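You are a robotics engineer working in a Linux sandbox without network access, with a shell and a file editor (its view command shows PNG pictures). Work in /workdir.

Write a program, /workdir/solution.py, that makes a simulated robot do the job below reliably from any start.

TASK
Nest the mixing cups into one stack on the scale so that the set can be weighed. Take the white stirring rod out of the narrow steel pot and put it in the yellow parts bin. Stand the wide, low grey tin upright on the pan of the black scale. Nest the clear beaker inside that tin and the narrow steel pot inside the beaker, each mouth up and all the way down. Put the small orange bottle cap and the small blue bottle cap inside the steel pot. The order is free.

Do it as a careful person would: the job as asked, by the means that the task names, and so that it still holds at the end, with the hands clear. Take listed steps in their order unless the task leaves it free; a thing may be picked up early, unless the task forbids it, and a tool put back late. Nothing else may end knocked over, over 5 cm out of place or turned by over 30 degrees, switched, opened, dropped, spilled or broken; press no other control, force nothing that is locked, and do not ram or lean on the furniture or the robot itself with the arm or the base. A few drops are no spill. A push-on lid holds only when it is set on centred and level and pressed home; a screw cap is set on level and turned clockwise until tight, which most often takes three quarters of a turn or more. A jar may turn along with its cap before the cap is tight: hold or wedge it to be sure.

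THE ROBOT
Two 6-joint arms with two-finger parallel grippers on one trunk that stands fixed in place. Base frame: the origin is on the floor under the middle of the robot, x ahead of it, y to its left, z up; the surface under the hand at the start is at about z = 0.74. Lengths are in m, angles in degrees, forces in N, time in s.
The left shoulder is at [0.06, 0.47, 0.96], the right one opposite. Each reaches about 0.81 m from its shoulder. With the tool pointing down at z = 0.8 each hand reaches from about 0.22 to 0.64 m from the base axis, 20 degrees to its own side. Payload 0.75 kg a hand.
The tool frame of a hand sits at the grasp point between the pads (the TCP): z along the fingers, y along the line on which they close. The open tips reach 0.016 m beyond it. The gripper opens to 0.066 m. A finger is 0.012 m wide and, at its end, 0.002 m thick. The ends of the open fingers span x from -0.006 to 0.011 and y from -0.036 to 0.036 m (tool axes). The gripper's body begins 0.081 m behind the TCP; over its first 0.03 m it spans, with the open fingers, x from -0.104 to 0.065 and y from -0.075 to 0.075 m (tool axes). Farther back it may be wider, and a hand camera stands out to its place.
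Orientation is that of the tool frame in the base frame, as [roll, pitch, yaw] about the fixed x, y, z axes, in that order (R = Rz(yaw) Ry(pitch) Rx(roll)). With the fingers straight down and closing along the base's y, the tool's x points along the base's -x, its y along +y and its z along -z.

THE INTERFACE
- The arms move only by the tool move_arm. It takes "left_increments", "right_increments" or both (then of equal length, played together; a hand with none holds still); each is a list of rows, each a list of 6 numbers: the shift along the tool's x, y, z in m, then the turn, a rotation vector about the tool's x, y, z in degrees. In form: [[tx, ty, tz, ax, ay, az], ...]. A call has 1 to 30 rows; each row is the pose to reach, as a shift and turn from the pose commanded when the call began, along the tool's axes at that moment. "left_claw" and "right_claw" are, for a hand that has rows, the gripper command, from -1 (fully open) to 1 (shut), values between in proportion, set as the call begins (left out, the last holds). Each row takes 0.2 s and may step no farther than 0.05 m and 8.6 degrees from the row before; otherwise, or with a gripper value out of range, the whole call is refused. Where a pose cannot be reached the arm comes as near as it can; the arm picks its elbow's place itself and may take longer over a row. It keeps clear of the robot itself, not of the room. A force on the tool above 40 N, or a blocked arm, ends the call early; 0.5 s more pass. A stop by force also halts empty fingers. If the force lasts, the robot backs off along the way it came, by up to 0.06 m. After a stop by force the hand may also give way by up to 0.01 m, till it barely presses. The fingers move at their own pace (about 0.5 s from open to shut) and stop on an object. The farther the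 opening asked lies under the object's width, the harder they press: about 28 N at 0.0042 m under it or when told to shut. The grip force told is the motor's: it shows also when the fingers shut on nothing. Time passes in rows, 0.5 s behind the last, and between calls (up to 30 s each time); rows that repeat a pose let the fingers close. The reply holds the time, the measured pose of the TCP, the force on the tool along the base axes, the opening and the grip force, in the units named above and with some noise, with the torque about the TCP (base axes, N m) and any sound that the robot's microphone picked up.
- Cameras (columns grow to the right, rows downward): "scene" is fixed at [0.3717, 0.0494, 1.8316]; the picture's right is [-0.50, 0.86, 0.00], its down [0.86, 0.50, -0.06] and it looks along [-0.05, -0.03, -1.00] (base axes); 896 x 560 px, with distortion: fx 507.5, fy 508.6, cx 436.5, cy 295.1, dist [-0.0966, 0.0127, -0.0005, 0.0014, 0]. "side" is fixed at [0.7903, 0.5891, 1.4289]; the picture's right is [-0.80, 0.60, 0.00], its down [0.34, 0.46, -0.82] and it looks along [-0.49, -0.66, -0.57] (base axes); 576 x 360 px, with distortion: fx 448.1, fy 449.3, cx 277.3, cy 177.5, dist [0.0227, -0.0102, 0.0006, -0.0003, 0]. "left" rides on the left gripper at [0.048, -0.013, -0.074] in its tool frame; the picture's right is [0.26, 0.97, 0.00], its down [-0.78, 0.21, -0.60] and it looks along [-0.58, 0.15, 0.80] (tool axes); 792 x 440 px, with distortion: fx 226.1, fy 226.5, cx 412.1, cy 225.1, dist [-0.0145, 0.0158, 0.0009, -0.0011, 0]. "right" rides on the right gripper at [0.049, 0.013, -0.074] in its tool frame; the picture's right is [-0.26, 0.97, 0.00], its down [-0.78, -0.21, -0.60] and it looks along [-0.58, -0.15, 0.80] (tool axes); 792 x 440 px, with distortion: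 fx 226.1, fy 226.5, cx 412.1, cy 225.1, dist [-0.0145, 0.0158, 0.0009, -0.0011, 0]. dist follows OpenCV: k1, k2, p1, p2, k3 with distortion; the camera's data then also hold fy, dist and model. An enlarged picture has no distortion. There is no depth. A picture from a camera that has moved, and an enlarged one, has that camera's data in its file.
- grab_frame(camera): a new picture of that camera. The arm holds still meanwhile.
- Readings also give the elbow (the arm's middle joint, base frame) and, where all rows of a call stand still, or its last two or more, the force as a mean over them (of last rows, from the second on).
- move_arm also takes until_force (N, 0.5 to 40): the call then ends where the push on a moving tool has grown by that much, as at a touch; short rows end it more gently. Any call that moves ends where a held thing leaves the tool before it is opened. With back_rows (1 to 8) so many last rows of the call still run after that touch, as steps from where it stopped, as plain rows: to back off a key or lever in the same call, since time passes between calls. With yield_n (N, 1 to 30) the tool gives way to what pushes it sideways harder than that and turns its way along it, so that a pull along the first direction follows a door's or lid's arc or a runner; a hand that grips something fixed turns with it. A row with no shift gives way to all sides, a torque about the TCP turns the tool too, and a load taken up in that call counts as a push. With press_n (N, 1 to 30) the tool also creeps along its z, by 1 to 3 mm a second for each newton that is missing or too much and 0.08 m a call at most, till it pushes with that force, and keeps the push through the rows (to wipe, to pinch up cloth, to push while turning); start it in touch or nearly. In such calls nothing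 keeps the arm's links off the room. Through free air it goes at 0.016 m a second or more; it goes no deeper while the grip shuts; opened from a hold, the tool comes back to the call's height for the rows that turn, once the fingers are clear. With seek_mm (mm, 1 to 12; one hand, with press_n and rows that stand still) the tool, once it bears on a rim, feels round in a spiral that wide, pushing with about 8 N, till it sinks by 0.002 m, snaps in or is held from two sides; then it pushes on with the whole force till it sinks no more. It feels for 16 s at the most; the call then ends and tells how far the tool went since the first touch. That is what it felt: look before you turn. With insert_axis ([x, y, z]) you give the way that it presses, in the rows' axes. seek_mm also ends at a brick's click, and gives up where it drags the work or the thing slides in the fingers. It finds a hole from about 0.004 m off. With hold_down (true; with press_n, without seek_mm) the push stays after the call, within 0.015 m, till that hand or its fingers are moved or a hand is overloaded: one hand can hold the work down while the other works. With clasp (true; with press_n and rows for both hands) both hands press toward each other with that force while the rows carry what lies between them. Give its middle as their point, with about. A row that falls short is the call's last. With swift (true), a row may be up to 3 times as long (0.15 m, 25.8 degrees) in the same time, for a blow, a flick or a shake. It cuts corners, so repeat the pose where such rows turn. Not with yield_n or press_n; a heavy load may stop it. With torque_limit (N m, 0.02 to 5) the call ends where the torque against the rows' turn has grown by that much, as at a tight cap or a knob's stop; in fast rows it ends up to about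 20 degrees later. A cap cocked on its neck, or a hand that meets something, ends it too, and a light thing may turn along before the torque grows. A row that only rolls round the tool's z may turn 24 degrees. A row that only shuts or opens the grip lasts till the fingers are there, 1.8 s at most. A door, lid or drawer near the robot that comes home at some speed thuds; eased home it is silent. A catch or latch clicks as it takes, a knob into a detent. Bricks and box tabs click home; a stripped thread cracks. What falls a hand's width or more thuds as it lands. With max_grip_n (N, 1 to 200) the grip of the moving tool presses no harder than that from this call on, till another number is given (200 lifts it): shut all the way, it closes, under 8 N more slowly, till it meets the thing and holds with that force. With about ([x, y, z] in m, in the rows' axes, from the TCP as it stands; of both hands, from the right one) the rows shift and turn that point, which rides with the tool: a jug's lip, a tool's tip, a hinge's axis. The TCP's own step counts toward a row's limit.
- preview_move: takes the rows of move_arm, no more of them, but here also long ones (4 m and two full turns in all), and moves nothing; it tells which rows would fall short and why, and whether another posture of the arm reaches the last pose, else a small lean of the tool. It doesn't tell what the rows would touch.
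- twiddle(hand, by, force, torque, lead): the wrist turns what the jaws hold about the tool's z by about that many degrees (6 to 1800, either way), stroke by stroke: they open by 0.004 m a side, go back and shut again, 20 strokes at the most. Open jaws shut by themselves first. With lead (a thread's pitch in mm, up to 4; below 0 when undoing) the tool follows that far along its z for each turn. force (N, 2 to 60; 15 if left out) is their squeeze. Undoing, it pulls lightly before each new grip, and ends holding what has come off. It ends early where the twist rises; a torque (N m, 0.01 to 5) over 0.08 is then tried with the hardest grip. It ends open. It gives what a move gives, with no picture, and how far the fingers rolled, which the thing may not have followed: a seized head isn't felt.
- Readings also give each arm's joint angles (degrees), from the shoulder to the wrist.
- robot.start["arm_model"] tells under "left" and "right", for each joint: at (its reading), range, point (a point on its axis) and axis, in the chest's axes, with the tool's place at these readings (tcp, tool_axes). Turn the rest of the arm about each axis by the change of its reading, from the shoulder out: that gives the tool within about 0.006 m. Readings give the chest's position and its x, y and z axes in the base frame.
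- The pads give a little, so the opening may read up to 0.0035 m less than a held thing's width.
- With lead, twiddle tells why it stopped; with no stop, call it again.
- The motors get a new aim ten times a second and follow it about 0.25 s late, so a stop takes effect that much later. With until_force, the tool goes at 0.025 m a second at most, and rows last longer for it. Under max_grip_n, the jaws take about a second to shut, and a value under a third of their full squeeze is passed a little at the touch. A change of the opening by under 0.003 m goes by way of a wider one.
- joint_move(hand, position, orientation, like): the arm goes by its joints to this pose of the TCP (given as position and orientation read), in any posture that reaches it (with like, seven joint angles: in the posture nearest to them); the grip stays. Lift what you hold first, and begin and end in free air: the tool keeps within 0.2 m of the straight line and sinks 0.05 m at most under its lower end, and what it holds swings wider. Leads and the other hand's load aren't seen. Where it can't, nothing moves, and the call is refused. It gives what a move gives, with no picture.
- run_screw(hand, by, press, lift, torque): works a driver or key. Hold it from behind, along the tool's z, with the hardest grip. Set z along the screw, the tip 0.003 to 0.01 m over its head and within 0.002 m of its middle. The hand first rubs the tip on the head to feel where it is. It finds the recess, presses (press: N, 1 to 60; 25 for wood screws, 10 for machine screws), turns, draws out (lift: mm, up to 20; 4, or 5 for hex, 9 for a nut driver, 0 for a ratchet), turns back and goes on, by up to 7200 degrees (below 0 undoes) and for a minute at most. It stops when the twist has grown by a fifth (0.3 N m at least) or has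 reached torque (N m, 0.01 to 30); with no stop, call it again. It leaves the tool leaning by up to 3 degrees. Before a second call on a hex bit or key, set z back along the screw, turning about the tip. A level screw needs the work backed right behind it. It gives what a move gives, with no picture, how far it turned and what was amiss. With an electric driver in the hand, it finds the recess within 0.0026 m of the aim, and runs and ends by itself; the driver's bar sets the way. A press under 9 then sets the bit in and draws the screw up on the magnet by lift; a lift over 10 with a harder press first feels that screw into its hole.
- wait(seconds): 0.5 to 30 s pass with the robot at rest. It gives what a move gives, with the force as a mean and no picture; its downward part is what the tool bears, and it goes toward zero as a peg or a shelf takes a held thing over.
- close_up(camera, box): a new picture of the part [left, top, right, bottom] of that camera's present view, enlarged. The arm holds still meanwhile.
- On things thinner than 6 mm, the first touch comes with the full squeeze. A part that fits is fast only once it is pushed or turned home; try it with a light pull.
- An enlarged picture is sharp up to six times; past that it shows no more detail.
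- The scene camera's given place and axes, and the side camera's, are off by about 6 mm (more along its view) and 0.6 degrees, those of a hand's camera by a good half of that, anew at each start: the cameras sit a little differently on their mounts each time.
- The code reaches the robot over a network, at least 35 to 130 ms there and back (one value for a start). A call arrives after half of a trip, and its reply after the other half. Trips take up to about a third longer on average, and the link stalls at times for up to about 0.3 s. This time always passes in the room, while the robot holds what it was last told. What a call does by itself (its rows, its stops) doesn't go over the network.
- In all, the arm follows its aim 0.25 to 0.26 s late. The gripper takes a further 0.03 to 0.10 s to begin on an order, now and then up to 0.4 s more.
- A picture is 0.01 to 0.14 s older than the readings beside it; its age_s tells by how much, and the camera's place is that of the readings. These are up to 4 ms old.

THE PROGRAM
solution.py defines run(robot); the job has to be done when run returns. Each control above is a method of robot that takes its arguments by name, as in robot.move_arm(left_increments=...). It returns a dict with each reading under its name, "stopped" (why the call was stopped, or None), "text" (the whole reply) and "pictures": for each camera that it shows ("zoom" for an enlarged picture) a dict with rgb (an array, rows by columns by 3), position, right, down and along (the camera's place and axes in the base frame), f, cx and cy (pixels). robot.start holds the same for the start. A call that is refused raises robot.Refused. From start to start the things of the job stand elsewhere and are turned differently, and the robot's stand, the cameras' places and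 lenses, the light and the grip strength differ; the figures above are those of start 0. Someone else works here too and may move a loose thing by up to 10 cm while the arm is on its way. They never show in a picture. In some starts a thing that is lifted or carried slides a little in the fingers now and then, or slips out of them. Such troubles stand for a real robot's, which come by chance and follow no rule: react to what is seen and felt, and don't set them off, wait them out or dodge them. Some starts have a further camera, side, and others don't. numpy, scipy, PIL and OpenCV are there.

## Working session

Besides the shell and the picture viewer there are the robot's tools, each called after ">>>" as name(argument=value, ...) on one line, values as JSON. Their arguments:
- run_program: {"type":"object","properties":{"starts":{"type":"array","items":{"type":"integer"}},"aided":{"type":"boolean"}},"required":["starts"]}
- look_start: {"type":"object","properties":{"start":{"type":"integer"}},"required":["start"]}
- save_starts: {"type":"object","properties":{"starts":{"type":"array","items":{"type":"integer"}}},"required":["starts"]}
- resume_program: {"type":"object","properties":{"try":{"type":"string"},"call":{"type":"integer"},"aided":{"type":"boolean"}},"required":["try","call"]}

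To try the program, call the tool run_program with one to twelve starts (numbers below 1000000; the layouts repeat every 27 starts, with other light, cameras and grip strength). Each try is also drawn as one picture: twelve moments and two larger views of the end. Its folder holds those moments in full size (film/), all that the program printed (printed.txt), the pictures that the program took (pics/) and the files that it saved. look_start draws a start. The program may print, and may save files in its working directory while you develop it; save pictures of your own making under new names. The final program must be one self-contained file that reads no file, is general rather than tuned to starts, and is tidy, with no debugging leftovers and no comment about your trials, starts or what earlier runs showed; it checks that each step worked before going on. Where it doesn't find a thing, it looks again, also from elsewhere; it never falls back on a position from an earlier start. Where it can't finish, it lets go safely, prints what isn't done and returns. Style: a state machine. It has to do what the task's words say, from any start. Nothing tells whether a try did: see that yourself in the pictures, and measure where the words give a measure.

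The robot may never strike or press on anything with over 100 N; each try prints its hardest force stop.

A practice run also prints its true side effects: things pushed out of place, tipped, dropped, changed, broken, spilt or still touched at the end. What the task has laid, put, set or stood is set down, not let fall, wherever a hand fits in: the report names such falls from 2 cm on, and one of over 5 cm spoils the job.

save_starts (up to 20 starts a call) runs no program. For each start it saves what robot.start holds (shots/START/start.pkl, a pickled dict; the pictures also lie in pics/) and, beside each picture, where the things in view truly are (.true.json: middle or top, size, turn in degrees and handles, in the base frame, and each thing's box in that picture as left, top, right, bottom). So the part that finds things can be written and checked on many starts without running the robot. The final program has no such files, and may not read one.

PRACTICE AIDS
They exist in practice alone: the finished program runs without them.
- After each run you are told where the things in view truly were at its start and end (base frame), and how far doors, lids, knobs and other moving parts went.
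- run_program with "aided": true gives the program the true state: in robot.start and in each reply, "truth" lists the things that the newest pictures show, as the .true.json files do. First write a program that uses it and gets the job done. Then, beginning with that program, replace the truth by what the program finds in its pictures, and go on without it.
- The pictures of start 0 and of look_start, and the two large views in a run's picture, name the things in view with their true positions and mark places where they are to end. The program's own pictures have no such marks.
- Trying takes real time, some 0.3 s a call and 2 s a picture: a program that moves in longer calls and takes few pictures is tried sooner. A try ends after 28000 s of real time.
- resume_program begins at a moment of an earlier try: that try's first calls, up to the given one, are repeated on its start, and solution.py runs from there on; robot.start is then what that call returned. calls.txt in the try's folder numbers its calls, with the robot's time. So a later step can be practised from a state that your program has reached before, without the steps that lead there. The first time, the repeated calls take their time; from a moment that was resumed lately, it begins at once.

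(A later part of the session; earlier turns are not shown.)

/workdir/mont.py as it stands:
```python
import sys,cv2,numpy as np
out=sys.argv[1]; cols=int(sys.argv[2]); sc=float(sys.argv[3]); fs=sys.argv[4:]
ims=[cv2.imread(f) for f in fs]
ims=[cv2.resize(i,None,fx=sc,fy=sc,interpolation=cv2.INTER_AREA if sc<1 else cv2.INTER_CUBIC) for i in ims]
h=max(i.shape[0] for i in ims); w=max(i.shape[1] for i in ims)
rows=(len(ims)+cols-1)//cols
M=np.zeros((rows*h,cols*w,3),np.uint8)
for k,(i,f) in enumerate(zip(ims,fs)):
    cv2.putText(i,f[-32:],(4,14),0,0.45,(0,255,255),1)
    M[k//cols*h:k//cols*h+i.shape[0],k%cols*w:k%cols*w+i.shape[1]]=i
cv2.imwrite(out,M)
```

```bash
cd /workdir; cut -c1-260 runs/029_start61/log.txt | tail -75
```

```text
RECOVER #286 t=470 w 0.0445 tip [457.4 -37.8 906.3] bias [-21.8 -20.4   2.6] skew [-0.5  4.2  0.3]
SURVEY #288 t=476
   L119 #289 confirm scale off [ 0.1 -0.5 -1.8] lean [0. 0.] sup 0.92 seen 1.00
   L120 #289 confirm bin off [-0.1  0.1  0.6] lean [0. 0.] sup 0.77 seen 1.00
   L121 #290 fit_upright tin off [-0.7 -0.6  0.1] lean [-0.  0.] sup 0.81 seen 1.00
   L122 #291 fit_upright beaker off [ 0.7 -2.4 -6.7] lean [-0. -0.] sup 0.91 seen 1.00
   L123 #292 fit_upright pot off [-1.8  9.1 29.5] lean [0. 0.] sup 0.78 seen 1.00
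   L124 #293 fit_upright orange cap off [-8.5  0.3 -0.8] lean [-0.  0.] sup 0.19 seen 1.00
  AT scale [512.   9. 758.] bin [494. 253. 865.] tin [503.   3. 818.] beaker [505.   6. 857.] pot [506.   4. 846.] blue cap [506.   4. 786.] orange cap [506.   4. 786.] rod [494. 253. 746.] missing []
PLAN #294 t=476
  ==> ('push', 'left') host None tilt 22 cost 2.2 0
PRESS #294 t=476 w 0.0000 tip [ 259.7  367.4 1084.4] bias [-10.4 -22.5   3.4] skew [ 0.2 -3.2 -0.5]
   L125 #298 sight tin off [ 19.7 -18.7   6.1] lean [-1.8  6.3] sup 0.60 seen 0.82
   L126 #298 sight_beaker beaker off [-12.8   5.3  -2.2] lean [ 0. -0.] sup 0.39 seen 0.56
  XX Setback the beaker is not where it was seen
RECOVER #298 t=485 w 0.0442 tip [461.9  42.8 905.7] bias [-27.4 -13.1   3.5] skew [-2.8  2.5  0.8]
SURVEY #300 t=491
   L127 #301 confirm scale off [ 0.1 -0.5 -1.8] lean [0. 0.] sup 0.92 seen 1.00
   L128 #301 confirm bin off [-0.   0.   0.6] lean [0. 0.] sup 0.77 seen 1.00
   L129 #302 fit_upright tin off [-0.2  0.3  0.1] lean [-0.  0.] sup 0.82 seen 1.00
   L130 #303 fit_upright beaker off [ 0.3 -1.7 -5.7] lean [-0. -0.] sup 0.91 seen 1.00
   L131 #304 fit_upright pot off [-1.7  9.1 29.3] lean [0. 0.] sup 0.79 seen 1.00
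   L132 #305 fit_upright orange cap off [-8.5 -1.2 -2.8] lean [-0. -0.] sup 0.19 seen 1.00
  AT scale [512.   9. 758.] bin [494. 253. 865.] tin [503.   4. 818.] beaker [505.   6. 857.] pot [506.   4. 846.] blue cap [506.   4. 786.] orange cap [506.   4. 786.] rod [494. 253. 746.] missing []
PLAN #306 t=491
  ==> ('push', 'right') host None tilt 30 cost 3.0 0
PRESS #306 t=491 w 0.0445 tip [ 266.  -401.8 1080.9] bias [-3.7 -9.5  2. ] skew [-0.5  4.2  0.3]
   L133 #310 sight tin off [18.7 10.9 -1. ] lean [-0.5 -0.4] sup 0.63 seen 1.00
   L134 #310 sight_beaker beaker off [-12.   -8.7  -3.1] lean [ 0. -0.] sup 0.32 seen 0.69
  XX Setback the beaker is not where it was seen
RECOVER #310 t=500 w 0.0445 tip [457.9 -37.5 908.4] bias [-21.5 -19.9   3.7] skew [-0.6  4.8  0.3]
SURVEY #312 t=506
   L135 #313 confirm scale off [ 0.1 -0.5 -1.8] lean [0. 0.] sup 0.93 seen 1.00
   L136 #313 confirm bin off [-0.   0.1  0.7] lean [0. 0.] sup 0.77 seen 1.00
   L137 #314 fit_upright tin off [  2.2  -6.4 -22.4] lean [0. 0.] sup 0.83 seen 1.00
   L138 #315 fit_upright beaker off [ 0.3 -1.7 -5.4] lean [0. 0.] sup 0.91 seen 1.00
   L139 #316 fit_upright pot off [-1.7  9.1 29.5] lean [0. 0.] sup 0.78 seen 1.00
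   L140 #317 fit_upright orange cap off [-8.5 -1.6 -4.9] lean [-0. -0.] sup 0.18 seen 1.00
  AT scale [512.   9. 758.] bin [494. 253. 865.] tin [504.   4. 818.] beaker [505.   6. 857.] pot [506.   4. 846.] blue cap [506.   4. 786.] orange cap [506.   4. 786.] rod [494. 253. 746.] missing []
PLAN #318 t=506
  ==> ('push', 'left') host None tilt 22 cost 2.2 0
PRESS #318 t=506 w 0.0442 tip [ 260.7  368.3 1084.7] bias [-10.4 -22.5   3.4] skew [-2.8  2.5  0.8]
   L141 #322 sight tin off [15.4 -8.7  0. ] lean [-2.   0.9] sup 0.62 seen 0.96
   L142 #322 sight_beaker beaker off [-12.2   3.3  -3.7] lean [-0. -0.] sup 0.63 seen 0.66
   L143 #322 <genexpr> pot off [ 0.8  1.1 -5.9] lean [-0.  0.] sup 0.56 seen 0.96
   L144 #322 <genexpr> pot off [ -0.2   1.5 -16.4] lean [-0.  0.] sup 0.43 seen 0.79
   gauge -10.9 TRUE -4
   L145 #325 sight tin off [13.3 -9.7 -2. ] lean [ 7.3 -5.8] sup 0.75 seen 0.94
   L146 #325 sight_beaker beaker off [-11.6   7.3  -4.6] lean [ 0. -0.] sup 0.38 seen 0.83
  XX Setback the beaker is not where it was seen
RECOVER #325 t=518 w 0.0000 tip [438.8  57.8 892. ] bias [-46.3   2.8  -5.5] skew [-3.  -4.8  0.8]
SURVEY #327 t=524
   L147 #328 confirm scale off [ 0.1 -0.5 -1.9] lean [0. 0.] sup 0.93 seen 1.00
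   L148 #328 confirm bin off [0.  0.  0.6] lean [0. 0.] sup 0.77 seen 1.00
   L149 #329 fit_upright tin off [-0.9 -0.8 -0.9] lean [-0.  0.] sup 0.82 seen 1.00
   L150 #330 fit_upright beaker off [12.6 -5.7 -3.9] lean [-0. -0.] sup 0.91 seen 1.00
   L151 #331 fit_upright pot off [-1.7  9.1 29.6] lean [0. 0.] sup 0.78 seen 1.00
   L152 #332 fit_upright orange cap off [-8.7  1.3 -3.3] lean [ 0. -0.] sup 0.17 seen 1.00
  AT scale [512.   9. 758.] bin [494. 253. 865.] tin [503.   4. 818.] beaker [505.   6. 857.] pot [506.   4. 846.] blue cap [506.   4. 786.] orange cap [506.   4. 786.] rod [494. 253. 746.] missing []
PLAN #333 t=524
  ==> ('push', 'right') host None tilt 30 cost 3.0 0
PRESS #333 t=524 w 0.0445 tip [ 265.9 -400.2 1082.3] bias [-3.7 -9.5  2. ] skew [-0.6  4.8  0.3]
   L153 #337 sight tin off [20.5 11.6 -3.6] lean [-0.8 -1. ] sup 0.62 seen 1.00
   L154 #337 sight_beaker beaker off [-11.5  -7.2  -2.8] lean [0. 0.] sup 0.31 seen 0.70
  XX Setback the beaker is not where it was seen
RECOVER #337 t=534 w 0.0445 tip [455.5 -36.9 911.1] bias [-22.8 -19.5   7. ] skew [-0.5  6.1  0.3]
SURVEY #339 t=540
   L155 #340 confirm scale off [ 0.1 -0.5 -1.9] lean [0. 0.] sup 0.92 seen 1.00
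   L156 #340 confirm bin off [-0.1  0.1  0.7] lean [0. 0.] sup 0.77 seen 1.00
   L157 #341 fit_upright tin off [  2.   -5.9 -21.3] lean [0. 0.] sup 0.83 seen 1.00
   L158 #342 fit_upright beaker off [ 0.7 -1.4 -4.9] lean [0. 0.] sup 0.90 seen 1.00
   L159 #343 fit_upright pot off [-1.7  9.1 29.6] lean [0. 0.] sup 0.78 seen 1.00
   L160 #344 fit_upright orange cap off [-8.5  1.2 -2.7] lean [-0. -0.] sup 0.17 seen 1.00
  AT scale [512.   9. 758.] bin [494. 253. 865.] tin [504.   4. 818.] beaker [506.   6. 857.] pot [506.   4. 846.] blue cap [506.   4. 786.] orange cap [506.   4. 786.] rod [494. 253. 746.] missing []
PLAN #345 t=540
```

View /workdir/runs/029_start61/film.png

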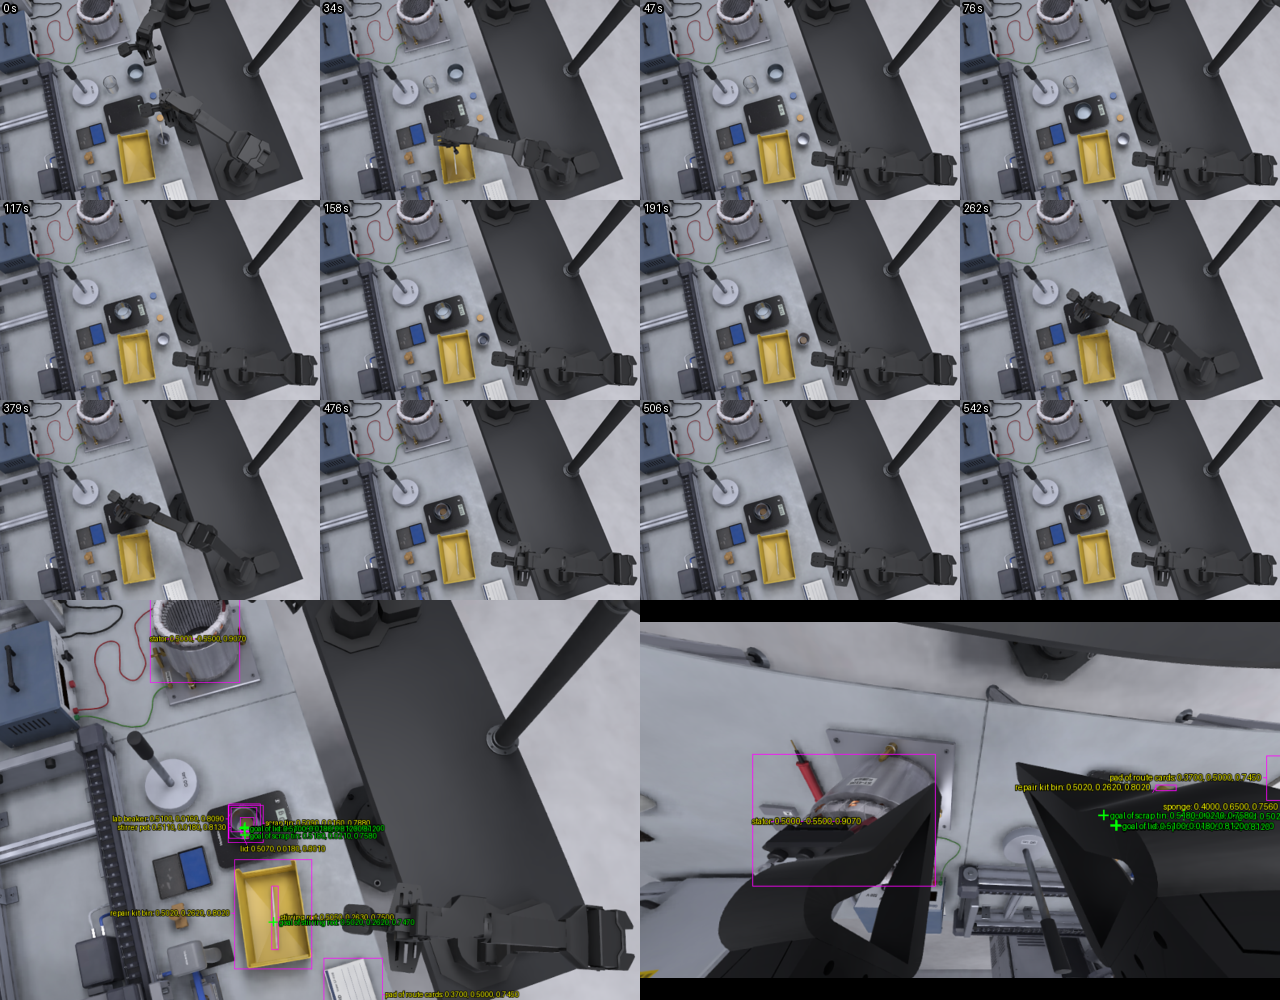

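```bash
cd /workdir; grep -n -A14 '^PRESS' runs/029_start61/log.txt | head -40 | cut -c1-330; cd runs/029_start61; python ../../mont.py ../../v/a.jpg 2 0.8 L125.jpg L133.jpg L141.jpg L145.jpg
```

```text
195:PRESS #214 t=234 w 0.0095 tip [ 256.7  367.3 1080.5] bias [-10.4 -22.5   3.4] skew [-2.7 -0.9  1.4]
196-   L105 #218 sight tin off [-2.  -1.5  0. ] lean [ 0.5 -0.3] sup 0.67 seen 1.00
197-   L106 #218 sight_beaker beaker off [ 0.6 -1.5  0. ] lean [0. 0.] sup 0.66 seen 0.67
198-   L107 #218 <genexpr> pot off [ 0.3 -0.5 -3.5] lean [0. 0.] sup 0.36 seen 0.94
199-   L108 #218 <genexpr> pot off [ 0.1 -0.3  4. ] lean [0. 0.] sup 0.73 seen 0.52
200-   gauge 19.0 TRUE 20
201-   bear #269 from [ 2.6 -0.5 24.4] z 24.4 22.0 20.5 13.8 13.4 12.1 10.3 9.8 8.9 8.5 8.3 5.5 3.4 1.5 -0.3 -1.4 -2.8 -4.1 -4.9 -5.8 -6.9 -8.0 -9.1 -9.9 -10.1 -10.2 -10.5 -10.6 -10.7 -10.7 side [-0.  -0.2] F [2.3, -1.1, 15.7]
202-   L109 #274 sight tin off [ 27.2 -16.2   5.8] lean [-1.3 -3.8] sup 0.62 seen 0.86
203-   L110 #274 sight_beaker beaker off [ -1.  -10.3   2.1] lean [ 0. -0.] sup 0.35 seen 0.22
204-  XX Setback the beaker is not where it was seen
205-RECOVER #274 t=454 w 0.0000 tip [447.3  56.1 899.2] bias [-34.5   1.1  -5. ] skew [ 0.2 -3.2 -0.5]
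206-SURVEY #276 t=460
207-   L111 #277 confirm scale off [ 0.1 -0.5 -1.8] lean [0. 0.] sup 0.93 seen 1.00
208-   L112 #277 confirm bin off [-0.   0.   0.4] lean [0. 0.] sup 0.77 seen 1.00
209-   L113 #278 fit_upright tin off [  1.7  -4.4 -23. ] lean [0. 0.] sup 0.83 seen 1.00
--
216:PRESS #282 t=460 w 0.0126 tip [ 266.1 -400.2 1080.7] bias [-3.7 -9.5  2. ] skew [ 0.1  0.5 -0. ]
217-   L117 #286 sight tin off [22.6 14.3  3.6] lean [-2.9 -2.2] sup 0.57 seen 0.88
218-   L118 #286 sight_beaker beaker off [-10.8  -7.8  -3.7] lean [ 0. -0.] sup 0.33 seen 0.59
219-  XX Setback the beaker is not where it was seen
220-RECOVER #286 t=470 w 0.0445 tip [457.4 -37.8 906.3] bias [-21.8 -20.4   2.6] skew [-0.5  4.2  0.3]
221-SURVEY #288 t=476
222-   L119 #289 confirm scale off [ 0.1 -0.5 -1.8] lean [0. 0.] sup 0.92 seen 1.00
223-   L120 #289 confirm bin off [-0.1  0.1  0.6] lean [0. 0.] sup 0.77 seen 1.00
224-   L121 #290 fit_upright tin off [-0.7 -0.6  0.1] lean [-0.  0.] sup 0.81 seen 1.00
225-   L122 #291 fit_upright beaker off [ 0.7 -2.4 -6.7] lean [-0. -0.] sup 0.91 seen 1.00
226-   L123 #292 fit_upright pot off [-1.8  9.1 29.5] lean [0. 0.] sup 0.78 seen 1.00
227-   L124 #293 fit_upright orange cap off [-8.5  0.3 -0.8] lean [-0.  0.] sup 0.19 seen 1.00
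228-  AT scale [512.   9. 758.] bin [494. 253. 865.] tin [503.   3. 818.] beaker [505.   6. 857.] pot [506.   4. 846.] blue cap [506.   4. 786.] orange cap [506.   4. 786.] rod [494. 253. 746.] missing []
229-PLAN #294 t=476
230-  ==> ('push', 'left') host None tilt 22 cost 2.2 0
231:PRESS #294 t=476 w 0.0000 tip [ 259.7  367.4 1084.4] bias [-10.4 -22.5   3.4] skew [ 0.2 -3.2 -0.5]
232-   L125 #298 sight tin off [ 19.7 -18.7   6.1] lean [-1.8  6.3] sup 0.60 seen 0.82
233-   L126 #298 sight_beaker beaker off [-12.8   5.3  -2.2] lean [ 0. -0.] sup 0.39 seen 0.56
234-  XX Setback the beaker is not where it was seen
235-RECOVER #298 t=485 w 0.0442 tip [461.9  42.8 905.7] bias [-27.4 -13.1   3.5] skew [-2.8  2.5  0.8]
236-SURVEY #300 t=491
237-   L127 #301 confirm scale off [ 0.1 -0.5 -1.8] lean [0. 0.] sup 0.92 seen 1.00
238-   L128 #301 confirm bin off [-0.   0.   0.6] lean [0. 0.] sup 0.77 seen 1.00
239-   L129 #302 fit_upright tin off [-0.2  0.3  0.1] lean [-0.  0.] sup 0.82 seen 1.00
```

View /workdir/v/a.jpg

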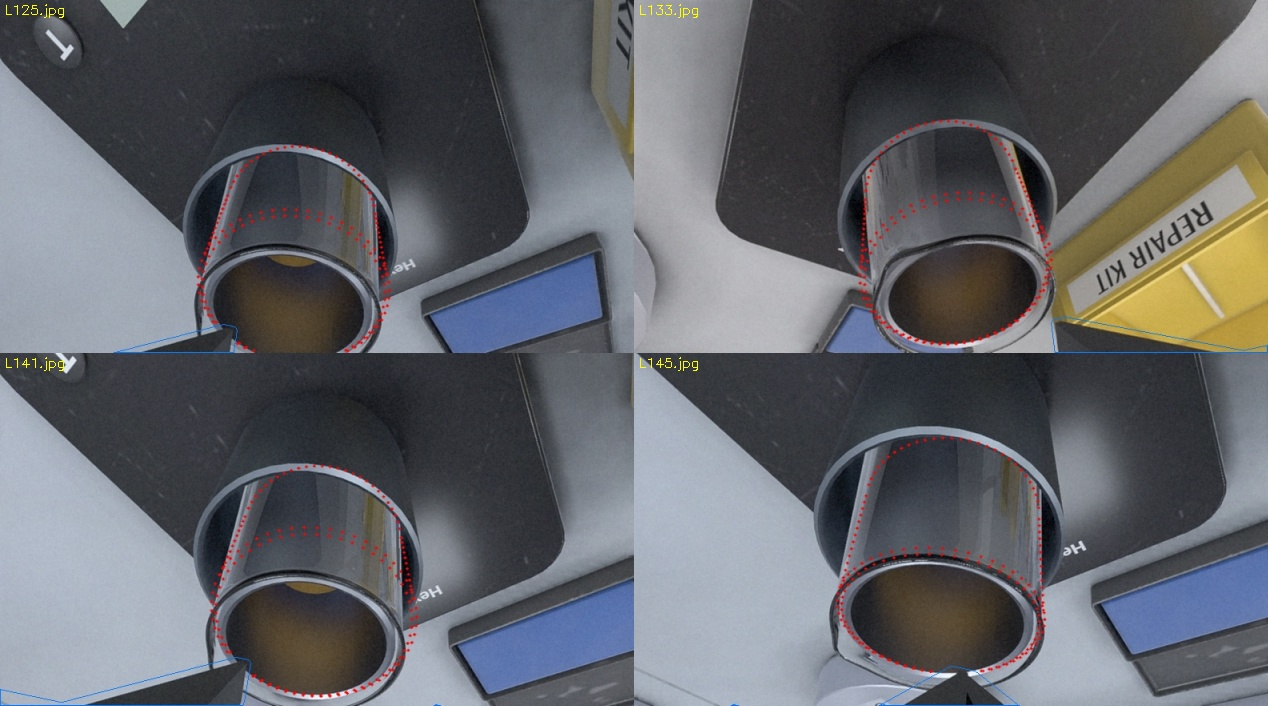

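```bash
cd /workdir; grep -v -E 'confirm|fit_upright|^SURVEY|^PLAN|find_' runs/029_start54/log.txt | cut -c1-250 | sed -n '1,400p' | awk '/^PRESS/{f=1} f' | head -90
```

```text
PRESS #227 t=253 w 0.0092 tip [ 272.6 -385.4 1078.5] bias [4.1 4.2 0.2] skew [-1.2  0.1  0.5]
   L110 #231 sight tin off [-0.4  1.7  5.6] lean [-2.8 -0.6] sup 0.65 seen 0.95
   L111 #231 sight_beaker beaker off [ 1.7 -0.7  1.2] lean [0. 0.] sup 0.73 seen 0.62
   L112 #231 <genexpr> pot off [ -1.7  -1.8 -10.4] lean [0. 0.] sup 0.35 seen 0.95
   L113 #231 <genexpr> pot off [ 0.9 -0.3  3.2] lean [ 0. -0.] sup 0.71 seen 0.52
   gauge 18.2 TRUE 19
   bear #286 from [ 2.1  2.3 23. ] z 23.0 22.5 18.6 13.6 9.3 8.3 6.2 2.8 0.4 -0.0 -0.7 -1.2 -1.8 -4.7 -6.7 -8.5 -10.4 -11.8 -13.5 -14.4 -15.4 -16.6 -18.1 -19.3 -20.5 -20.8 -21.0 -21.1 -21.3 -21.4 -21.5 -21.6 -21.6 side [-0.  -0.1] F [-4.8, -5.5, 16.0
   L114 #291 sight tin off [-3.1 -1.   3.3] lean [-3.3 -3.8] sup 0.63 seen 0.92
   L115 #291 sight_beaker beaker off [ 1.8  3.7 -4.9] lean [-0. -0.] sup 0.69 seen 0.62
   L116 #291 <genexpr> pot off [-0.2 -1.  -6.1] lean [-0.  0.] sup 0.57 seen 0.76
   L117 #291 <genexpr> pot off [ -0.5  -1.7 -16.5] lean [0. 0.] sup 0.44 seen 0.71
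   gauge -11.1 TRUE -5
   bear #300 from [21.  18.8 -4.2] z -4.2 -7.0 -9.8 -11.9 -15.6 -19.5 side [0.4 1.5] F [2.4, 1.5, 5.5]
   L118 #303 sight tin off [ 3.5  2.8 -9.7] lean [-3.9 -1.7] sup 0.70 seen 0.78
   L119 #303 sight_beaker beaker off [1.8 1.6 0. ] lean [-0.  0.] sup 0.71 seen 0.53
   L120 #303 <genexpr> pot off [-1.5 -0.2 -3. ] lean [ 0. -0.] sup 0.51 seen 0.64
   L121 #303 <genexpr> pot off [ -0.4  -1.3 -15.1] lean [ 0. -0.] sup 0.41 seen 0.61
   gauge -8.0 TRUE -5
   bear #315 from [20.6 20.7 -2.2] z -2.2 -3.0 -6.1 -9.9 -13.8 -18.8 side [-0.1  0.4] F [3.1, 3.9, 5.5]
   L122 #318 sight tin off [ 2.7  2.7 -1.7] lean [-3.5 -0.6] sup 0.67 seen 0.73
   L123 #318 sight_beaker beaker off [ 4.7 -0.7  1.3] lean [0. 0.] sup 0.63 seen 0.43
   L124 #318 <genexpr> pot off [-0.1 -0.1 -6.1] lean [ 0. -0.] sup 0.45 seen 0.57
   L125 #318 <genexpr> pot off [ -1.   -0.6 -16.4] lean [-0. -0.] sup 0.40 seen 0.53
  XX Setback the pot is not to be made out in the beaker
RECOVER #318 t=522 w 0.0000 tip [468.7 -86.5 906.8] bias [22.3  8.6 10.8] skew [-5.3 14.5  2.1]
  AT scale [491. -69. 758.] bin [464. 239. 865.] tin [490. -63. 818.] beaker [489. -60. 857.] pot [483. -61. 846.] blue cap [483. -61. 786.] orange cap [483. -61. 786.] rod [464. 239. 746.] missing []
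  ==> ('push', 'right') host None tilt 10 cost 1.0 0
PRESS #328 t=528 w 0.0000 tip [ 274.9 -386.  1080.3] bias [4.1 4.2 0.2] skew [-5.3 14.5  2.1]
   L134 #332 sight tin off [-18.9  -7.9   1. ] lean [-3.3 -5.1] sup 0.76 seen 0.90
   L135 #332 sight_beaker beaker off [-1.3 -4.7  1.4] lean [-0. -0.] sup 0.75 seen 0.92
   L136 #332 <genexpr> pot off [-1.2 -0.8 15.2] lean [0. 0.] sup 0.63 seen 0.94
   L137 #332 <genexpr> pot off [-0.3 -0.8  0.8] lean [0. 0.] sup 0.69 seen 0.94
   gauge 15.8 TRUE -5
   bear #358 from [ 1.   1.3 19.5] z 19.5 18.2 15.3 14.0 11.4 9.7 8.0 5.1 3.0 1.1 0.1 -3.3 -3.7 -3.9 -3.9 -3.9 -3.9 -3.9 side [0.1 0.1] F [2.3, 2.0, 7.8]
   L138 #363 sight tin off [-2.9 -1.5 -8. ] lean [-2.3 -0.7] sup 0.66 seen 0.62
   L139 #363 sight_beaker beaker off [-10.  -10.4  -1.5] lean [-0. -0.] sup 0.67 seen 0.58
   L140 #363 <genexpr> pot off [-1.4 -1.9 -7.1] lean [0. 0.] sup 0.54 seen 0.71
   L141 #363 <genexpr> pot off [ -2.1  -1.2 -14.9] lean [-0.  0.] sup 0.52 seen 0.67
   gauge -12.1 TRUE -4
  !! #369 stopped in row 4 (right hand): the force on the tool passed its limit at 40 N (the readings are from after the stop); the commanded pose is now the measured one | right joints allow a turn about the tool's z of: [170.0, -170.0] stops so far
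  XX Blocked the right arm stopped: stopped in row 4 (right hand): the force on the tool passed its limit at 40 N (the readings are from after the stop); the commanded pose is now the measured one
RECOVER #369 t=623 w 0.0000 tip [497.  -56.9 864. ] bias [34.8 22.5  8.8] skew [-4.8 22.5  2.7]
  AT scale [491. -69. 758.] bin [464. 239. 865.] tin [497. -59. 818.] beaker [494. -59. 857.] pot [489. -56. 846.] blue cap [489. -56. 786.] orange cap [489. -56. 786.] rod [464. 239. 746.] missing []
  ==> ('push', 'right') host None tilt 10 cost 1.0 0
PRESS #378 t=629 w 0.0000 tip [ 271.7 -388.4 1082. ] bias [4.1 4.2 0.2] skew [-4.8 22.5  2.7]
   L149 #382 sight tin off [ -8.4  -1.2 -24.3] lean [5.4 3.1] sup 0.77 seen 0.89
   L150 #382 sight_beaker beaker off [-4.3 -8.3 -3.9] lean [ 0. -0.] sup 0.82 seen 0.93
   L151 #382 <genexpr> pot off [-1.9 -0.4  8.3] lean [ 0. -0.] sup 0.48 seen 1.00
   L152 #382 <genexpr> pot off [-2.2 -1.2 -4.3] lean [-0. -0.] sup 0.72 seen 0.98
   gauge 10.7 TRUE -3
  !! #393 stopped in row 2 (right hand): the force on the tool passed its limit at 40 N (the readings are from after the stop); the commanded pose is now the measured one | right joints allow a turn about the tool's z of: [170.0, -170.0] stops so far
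   bear #393 from [ 2.4  1.4 17.9] z 17.9 17.7 17.1 16.2 15.5 15.1 14.7 side [2.5 2.7] F [16.8, 15.8, 30.5]
  XX Blocked the right arm stopped: stopped in row 2 (right hand): the force on the tool passed its limit at 40 N (the readings are from after the stop); the commanded pose is now the measured one
RECOVER #393 t=654 w 0.0424 tip [494.6 -63.3 868.2] bias [ 2.2 -0.5 21.6] skew [-3.4 16.4  2.5]
  AT scale [491. -69. 758.] bin [464. 239. 865.] tin [498. -59. 818.] beaker [497. -58. 857.] pot [493. -58. 846.] blue cap [493. -58. 786.] orange cap [493. -58. 786.] rod [464. 239. 746.] missing []
  ==> ('push', 'left') host None tilt 36 cost 3.6 0
PRESS #402 t=659 w 0.0396 tip [ 273.6  384.8 1079.6] bias [ 1.9 -5.6  0.6] skew [ 0.9 -1.5  0.2]
   L160 #406 sight tin off [ 15.5 -16.6   2.9] lean [-7.6  7.8] sup 0.60 seen 0.93
   L161 #406 sight_beaker beaker off [-4.4  6.1 -3. ] lean [-0. -0.] sup 0.63 seen 0.63
   L162 #406 <genexpr> pot off [-1.1 -0.4 -0.8] lean [-0.  0.] sup 0.56 seen 0.77
   L163 #406 <genexpr> pot off [ -2.   -0.1 -14.3] lean [0. 0.] sup 0.50 seen 0.71
   gauge -5.8 TRUE -5
   L164 #409 sight tin off [ 15.1 -13.7 -10.4] lean [-3.6  4.7] sup 0.70 seen 0.99
   L165 #409 sight_beaker beaker off [-2.1 -1.7 -1.3] lean [-0.  0.] sup 0.47 seen 0.80
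   L166 #409 <genexpr> pot off [ 1.2  1.2 -2.6] lean [ 0. -0.] sup 0.47 seen 0.89
   L167 #409 <genexpr> pot off [ -0.9  -0.1 -15.3] lean [0. 0.] sup 0.43 seen 0.84
   gauge -7.6 TRUE -5
  !! #421 stopped in row 3 (left hand): the force on the tool passed its limit at 40 N (the readings are from after the stop); the commanded pose is now the measured one | left joints allow a turn about the tool's z of: [170.0, -170.0] stops so far: 
   bear #421 from [ 19.6 -24.2   4.8] z 4.8 4.7 5.2 5.2 5.7 side [ 1.9 -3.1] F [7.5, -8.4, 25.3]
  XX Blocked the left arm stopped: stopped in row 3 (left hand): the force on the tool passed its limit at 40 N (the readings are from after the stop); the commanded pose is now the measured one
RECOVER #421 t=698 w 0.0000 tip [511.8 -81.3 863. ] bias [-10.1   3.8  29. ] skew [ 1.3 15.4 -0.3]
  AT scale [491. -69. 758.] bin [464. 239. 865.] tin [505. -64. 818.] beaker [503. -62. 857.] pot [498. -63. 846.] blue cap [498. -63. 786.] orange cap [498. -63. 786.] rod [464. 239. 746.] missing []
  ==> ('push', 'right') host None tilt 12 cost 1.2 0
PRESS #430 t=704 w 0.0428 tip [ 273.7 -382.8 1079.7] bias [4.1 4.2 0.2] skew [-3.4 16.4  2.5]
   L175 #434 sight tin off [  1.6  -0.3 -24.6] lean [ 2.6 -4.8] sup 0.79 seen 0.98
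   L176 #434 sight_beaker beaker off [-9.9 -4.4  0.1] lean [0. 0.] sup 0.64 seen 0.98
   L177 #434 <genexpr> pot off [-2.7 -0.6 13.6] lean [0. 0.] sup 0.52 seen 1.00
   L178 #434 <genexpr> pot off [-2.8 -0.5 -5.8] lean [-0.  0.] sup 0.74 seen 1.00
   gauge 9.2 TRUE -4
  !! #441 stopped in row 3 (right hand): the force on the tool passed its limit at 41 N (the readings are from after the stop); the commanded pose is now the measured one | right joints allow a turn about the tool's z of: [170.0, -170.0] stops so far
   bear #441 from [ 4.7  1.4 23.9] z 23.9 23.8 23.9 side [1.  2.6] F [1.3, -0.8, 31.5]
  XX Blocked the right arm stopped: stopped in row 3 (right hand): the force on the tool passed its limit at 41 N (the readings are from after the stop); the commanded pose is now the measured one
RECOVER #441 t=723 w 0.0440 tip [500.  -61.9 882.1] bias [-2.7 14.  24.3] skew [ 1.9 17.6  2.2]
  AT scale [491. -69. 758.] bin [464. 239. 865.] tin [508. -60. 818.] beaker [506. -62. 857.] pot [505. -60. 846.] blue cap [505. -60. 786.] orange cap [505. -60. 786.] rod [464. 239. 746.] missing []
  ==> ('push', 'right') host None tilt 12 cost 1.2 0
PRESS #450 t=728 w 0.0440 tip [ 271.7 -387.8 1081. ] bias [4.1 4.2 0.2] skew [ 1.9 17.6  2.2]
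   L186 #454 sight tin off [ 10.6  -9.3 -25.6] lean [ 1.8 -1. ] sup 0.83 seen 0.93
   L187 #454 sight_beaker beaker off [-9.9 -1.1 -3.2] lean [-0. -0.] sup 0.66 seen 0.97
   L188 #454 <genexpr> pot off [-1.8 -1.6 13.5] lean [0. 0.] sup 0.49 seen 1.00
   L189 #454 <genexpr> pot off [-2.7 -1.2 -2.9] lean [0. 0.] sup 0.51 seen 1.00
```

```bash
cd /workdir; grep -v -E 'confirm|fit_upright|^SURVEY|^PLAN|find_' runs/029_start63/log.txt | cut -c1-220 | awk '/==> ..tin/{f=1} f' | head -84
```

```text
  ==> ('tin', 'right', 0, 1) host scale tilt 16 cost 0.4 [496.9 -20.4 818. ]
APPROACH #40 t=48 w 0.0661 tip [ 256.  -382.8 1073.3] bias [-11.9   7.5  -4.5] skew [0. 0. 0.]
   L025 #43 sight tin off [  2.6   2.5 -16. ] lean [ 0.5 -3.5] sup 0.68 seen 0.95
   L026 #45 sight tin off [-4.7 -1.2  7.7] lean [-1.3 -0.3] sup 0.61 seen 0.83
GRASP #45 t=57 w 0.0339 tip [ 348.8 -264.   807.1] bias [-10.3  10.7   2.1] skew [ 2.6  2.8 -0.8]
   L027 #49 measure_load tin off [1.8 1.7 3.4] lean [ 0.1 -2.4] sup 0.80 seen 0.48
  load [ -2.8 -44.1 -16. ] lean [ 0.5 -2.1] w 0.0035
CARRY #49 t=61 w 0.0035 tip [ 343.  -266.7  800.2] bias [-10.3  10.7   2.1] skew [ 2.6  2.8 -0.8]
ALIGN #50 t=66 w 0.0035 tip [469.2   9.5 814.5] bias [-10.3  10.7   2.1] skew [ 2.6  2.8 -0.8]
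   L028 #51 has_moved scale off [-0.6 -0.7 -1.5] lean [ 0. -0.] sup 0.93 seen 0.47
   L029 #52 measure_load tin off [-0.5 -0.3  0.5] lean [ 0.1 -0.5] sup 0.84 seen 0.49
  load [ -2.3 -44.  -16.6] lean [ 1.3 -2.8] w 0.0035
LOWER #52 t=66 w 0.0035 tip [469.2   9.5 814.5] bias [-10.3  10.7   2.1] skew [ 2.6  2.8 -0.8]
   sink #55 15.0 lag 10.3 side [2.2 2.8] F [10.4, 11.2, 11.7] w 0.0035 EST mid [-10.3  -9.4] TRUE mid [ -8. -11.] tilt 2 z [0.762, 0.825] EST foot z 0.7679
RELEASE #55 t=70 w 0.0035 tip [467.9  11.6 802.6] bias [-10.3  10.7   2.1] skew [ 2.6  2.8 -0.8]
   L030 #58 sight tin off [ 2.3  2.9 -1.1] lean [ 0.6 -1.2] sup 0.63 seen 0.75
  AT scale [507. -11. 758.] bin [485. 225. 865.] tin [499. -19. 818.] beaker [ 411. -174.  835.] pot [338. 182. 820.] blue cap [317. -70. 756.] orange cap [318.  61. 756.] rod [485. 225. 746.] missing []
  ==> ('beaker', 'right', 0, 1) host tin tilt 22 cost 1.0 [498.9 -18.8 857. ]
APPROACH #67 t=77 w 0.0115 tip [ 251.6 -381.1 1087.4] bias [-15.2   9.6   9.6] skew [ 3.9  3.3 -1.1]
   L038 #70 sight beaker off [-6.5 -1.6 12.7] lean [-0.1 -1.2] sup 0.66 seen 0.98
   L039 #72 sight beaker off [-0.7  0.5  1.3] lean [-0.7  1. ] sup 0.87 seen 0.84
GRASP #72 t=86 w 0.0336 tip [ 390.4 -145.9  849.3] bias [-7.7 11.4 -4.1] skew [ 3.5  4.  -1. ]
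   L040 #76 measure_load beaker off [ 1.4 -0.3 -1.1] lean [0.3 0.5] sup 0.75 seen 0.44
  load [ -2.1 -36.4 -11.2] lean [0.8 0.9] w 0.0042
CARRY #76 t=90 w 0.0042 tip [ 388.9 -147.7  833.1] bias [-7.7 11.4 -4.1] skew [ 3.5  4.  -1. ]
ALIGN #77 t=94 w 0.0038 tip [533.9 -72.3 909.5] bias [-7.7 11.4 -4.1] skew [ 3.5  4.  -1. ]
   L041 #78 measure_load beaker off [-0.9 -0.8  0.2] lean [-4.  -1.3] sup 0.78 seen 0.44
   L042 #79 sight tin off [ 6.9  8.4 -1.7] lean [0.1 0.2] sup 0.74 seen 0.88
   L043 #81 measure_load beaker off [ 0.9  0.7 -1.7] lean [ 0.8 -0.2] sup 0.78 seen 0.45
   L044 #82 sight tin off [ 0.3 -4.2 -0. ] lean [ 0. -0.] sup 0.59 seen 0.62
  !! #83 stopped in row 3 (right hand): the force on the tool passed its limit at 40 N (the readings are from after the stop); the commanded pose is now the measured one | right joints allow a turn about the tool's z of:
  XX Blocked the right arm stopped: stopped in row 3 (right hand): the force on the tool passed its limit at 40 N (the readings are from after the stop); the commanded pose is now the measured one
RECOVER #83 t=97 w 0.0038 tip [485.8  -2.7 909.7] bias [-15.    6.9  -2.5] skew [ 3.4  3.8 -1. ]
   sink #86 7.0 lag -1.9 side [-4.  -3.2] F [-2.4, -1.3, 5.3] w 0.0038 EST mid [ -87.7 -154.6] TRUE mid [ -82.7 -147.5] tilt 6 z [0.754, 0.859] EST foot z 0.7563
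   sink #88 7.0 lag 4.3 side [2.5 2.3] F [-1.6, 0.3, 11.4] w 0.0038 EST mid [ -92.8 -158.6] TRUE mid [ -87.7 -151.5] tilt 4 z [0.739, 0.841] EST foot z 0.7397
  AT scale [507. -10. 758.] bin [485. 225. 865.] tin [499. -19. 818.] beaker [ 410. -168.  835.] pot [338. 182. 820.] blue cap [317. -70. 756.] orange cap [318.  61. 756.] rod [485. 225. 746.] missing []
  ==> ('beaker', 'right', 0, -1) host tin tilt 22 cost 1.7 [498.8 -18.8 857. ]
APPROACH #100 t=113 w 0.0119 tip [ 257.5 -378.5 1083.8] bias [-11.9  10.9   3.1] skew [ 3.4  3.8 -1. ]
   L052 #103 sight beaker off [3.1 3.6 4.6] lean [ 1.2 -2.4] sup 0.83 seen 0.88
   L053 #106 sight beaker off [-0.5  2.6  1.9] lean [-0.1 -0.2] sup 0.80 seen 0.69
GRASP #106 t=123 w 0.0339 tip [ 433.  -198.   848.4] bias [-15.6   7.   -1.8] skew [ 6.   4.4 -2. ]
   L054 #111 measure_load beaker off [ 1.2  1.2 -4.1] lean [-3.9  1.9] sup 0.80 seen 0.54
  load [ -2.4  33.2 -13.9] lean [-3.6  2.1] w 0.0032
CARRY #111 t=128 w 0.0032 tip [ 430.6 -195.7  831.9] bias [-15.6   7.   -1.8] skew [ 6.   4.4 -2. ]
ALIGN #112 t=132 w 0.0032 tip [ 572.3 -127.5  911.3] bias [-15.6   7.   -1.8] skew [ 6.   4.4 -2. ]
   L055 #113 measure_load beaker off [-0.3  0.3 -1.6] lean [-0.5 -0.7] sup 0.80 seen 0.55
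   L056 #114 sight tin off [  3.3   9.7 -13.1] lean [ 3.3 -4.1] sup 0.57 seen 0.43
   L057 #116 measure_load beaker off [0.  0.5 1.3] lean [0.2 1.7] sup 0.79 seen 0.54
   L058 #117 sight tin off [-4.3  3.2  0.5] lean [-0. -0.] sup 0.58 seen 0.15
   L059 #119 measure_load beaker off [ 0.1 -0.9 -0.3] lean [0.2 2.4] sup 0.79 seen 0.54
   L060 #120 sight tin off [ 3.9 -6.8  0.3] lean [-0. -0.] sup 0.57 seen 0.29
  load [ -1.9  33.3 -13.4] lean [-0.6  2.3] w 0.0032
LOWER #120 t=136 w 0.0032 tip [517.5 -36.1 918.8] bias [-25.    9.   22.7] skew [10.9  3.8 -3.7]
   sink #126 20.0 lag -1.6 side [0.9 0.3] F [-0.9, 0.0, 3.3] w 0.0032 EST mid [-1.  -0.4] TRUE mid [ 7.1 -3.3] tilt 5 z [0.801, 0.904] EST foot z 0.8283
   sink #128 36.2 lag 14.8 side [3.5 3. ] F [8.5, 5.1, 14.3] w 0.0032 EST mid [ 0.  -0.1] TRUE mid [ 6.1 -2.3] tilt 5 z [0.779, 0.882] EST foot z 0.8062
  XX Setback the beaker sticks in the tin
RECOVER #128 t=146 w 0.0032 tip [525.5 -39.7 868.1] bias [-25.    9.   22.7] skew [10.9  3.8 -3.7]
   sink #131 7.0 lag 1.9 side [ 2.5 -0.7] F [-11.7, -9.2, 7.3] w 0.0028 EST mid [ -94.9 -154.3] TRUE mid [-4.9  1.7] tilt 4 z [0.744, 0.845] EST foot z 0.7652
   sink #133 7.0 lag 7.3 side [2.7 0.8] F [-9.0, -8.6, 13.4] w 0.0032 EST mid [ -92.3 -155. ] TRUE mid [-2.9  2.6] tilt 1 z [0.744, 0.841] EST foot z 0.7608
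  AT scale [507. -10. 758.] bin [485. 225. 865.] beaker [ 413. -172.  835.] pot [338. 182. 820.] blue cap [317. -70. 756.] orange cap [318.  61. 756.] rod [485. 225. 746.] missing ['tin']
  ==> ('blue cap', 'left', 0, 0) host pot tilt 14 cost 0.5 [338.1 181.7 822. ]
APPROACH #181 t=197 w 0.0199 tip [ 258.5  398.2 1074.9] bias [-11.9   7.5  -4.5] skew [-2.2  2.2  0.9]
   L090 #184 sight blue cap off [ 2.2  8.9 -6.1] lean [ 0. -0.] sup 0.65 seen 1.00
   L091 #186 sight blue cap off [ 2.2 -4.2  1.1] lean [ 0. -0.] sup 0.75 seen 1.00
GRASP #186 t=204 w 0.0556 tip [314.7 -67.4 769.5] bias [-16.3   2.8   0.5] skew [-2.2  2.2  0.9]
  load [ -2.    1.5 -10.2] lean [ 0.2 -0.6] w 0.0343
CARRY #192 t=212 w 0.0343 tip [317.3 -71.6 763. ] bias [-16.3   2.8   0.5] skew [-2.2  2.2  0.9]
ALIGN #193 t=216 w 0.0343 tip [292.1 134.8 838.5] bias [-16.3   2.8   0.5] skew [-2.2  2.2  0.9]
   L092 #194 sight pot off [-4.4 -0.4  3.7] lean [ 1.8 -3.5] sup 0.80 seen 0.84
   L093 #196 sight pot off [-0.  -1.1  0.2] lean [-0.  0.] sup 0.86 seen 0.58
   L094 #198 sight pot off [ 0.2 -0.4  0.3] lean [-0.  0.] sup 0.84 seen 0.64
  load [ -2.    1.5 -10.2] lean [0.1 0.2] w 0.0343
LOWER #198 t=219 w 0.0343 tip [338.2 181.6 835.6] bias [-12.6   5.5  -2.1] skew [-1.6 -1.7  0.7]
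   sink #201 20.0 lag -0.7 side [ 1.5 -0.2] F [2.8, -3.0, 5.6] w 0.0343 
   sink #202 3.3 lag -0.4 side [0.2 0.1] F [1.9, -3.0, 6.6] w 0.0343 
RELEASE #202 t=224 w 0.0343 tip [338.6 180.3 811.9] bias [-12.6   5.5  -2.1] skew [-1.6 -1.7  0.7]
   peer #205 blue cap 1.00
  AT scale [507. -10. 758.] bin [485. 225. 865.] beaker [ 413. -172.  835.] pot [338. 182. 820.] blue cap [338. 182. 760.] orange cap [318.  61. 756.] rod [485. 225. 746.] tin [ 439. -198.  800.] missing []
  ==> ('tin', 'right', 0, -1) host scale tilt 18 cost 5.4 [496.9 -20.1 818. ]
APPROACH #255 t=263 w 0.0123 tip [ 253.3 -382.3 1079.2] bias [-15.2   9.6   0.1] skew [10.9  3.8 -3.7]
   L118 #258 sight tin off [-17.2  24.1 -16.7] lean [3.5 2.3] sup 0.62 seen 0.88
   L119 #261 sight tin off [-9.   4.3  0.9] lean [ 0.2 -0.8] sup 0.41 seen 0.42
  XX Setback the tin is not where it was seen
RECOVER #261 t=275 w 0.0339 tip [ 464.6 -232.2  815.3] bias [ -2.5 -17.7  15.3] skew [10.7 -0.3 -3.3]
```

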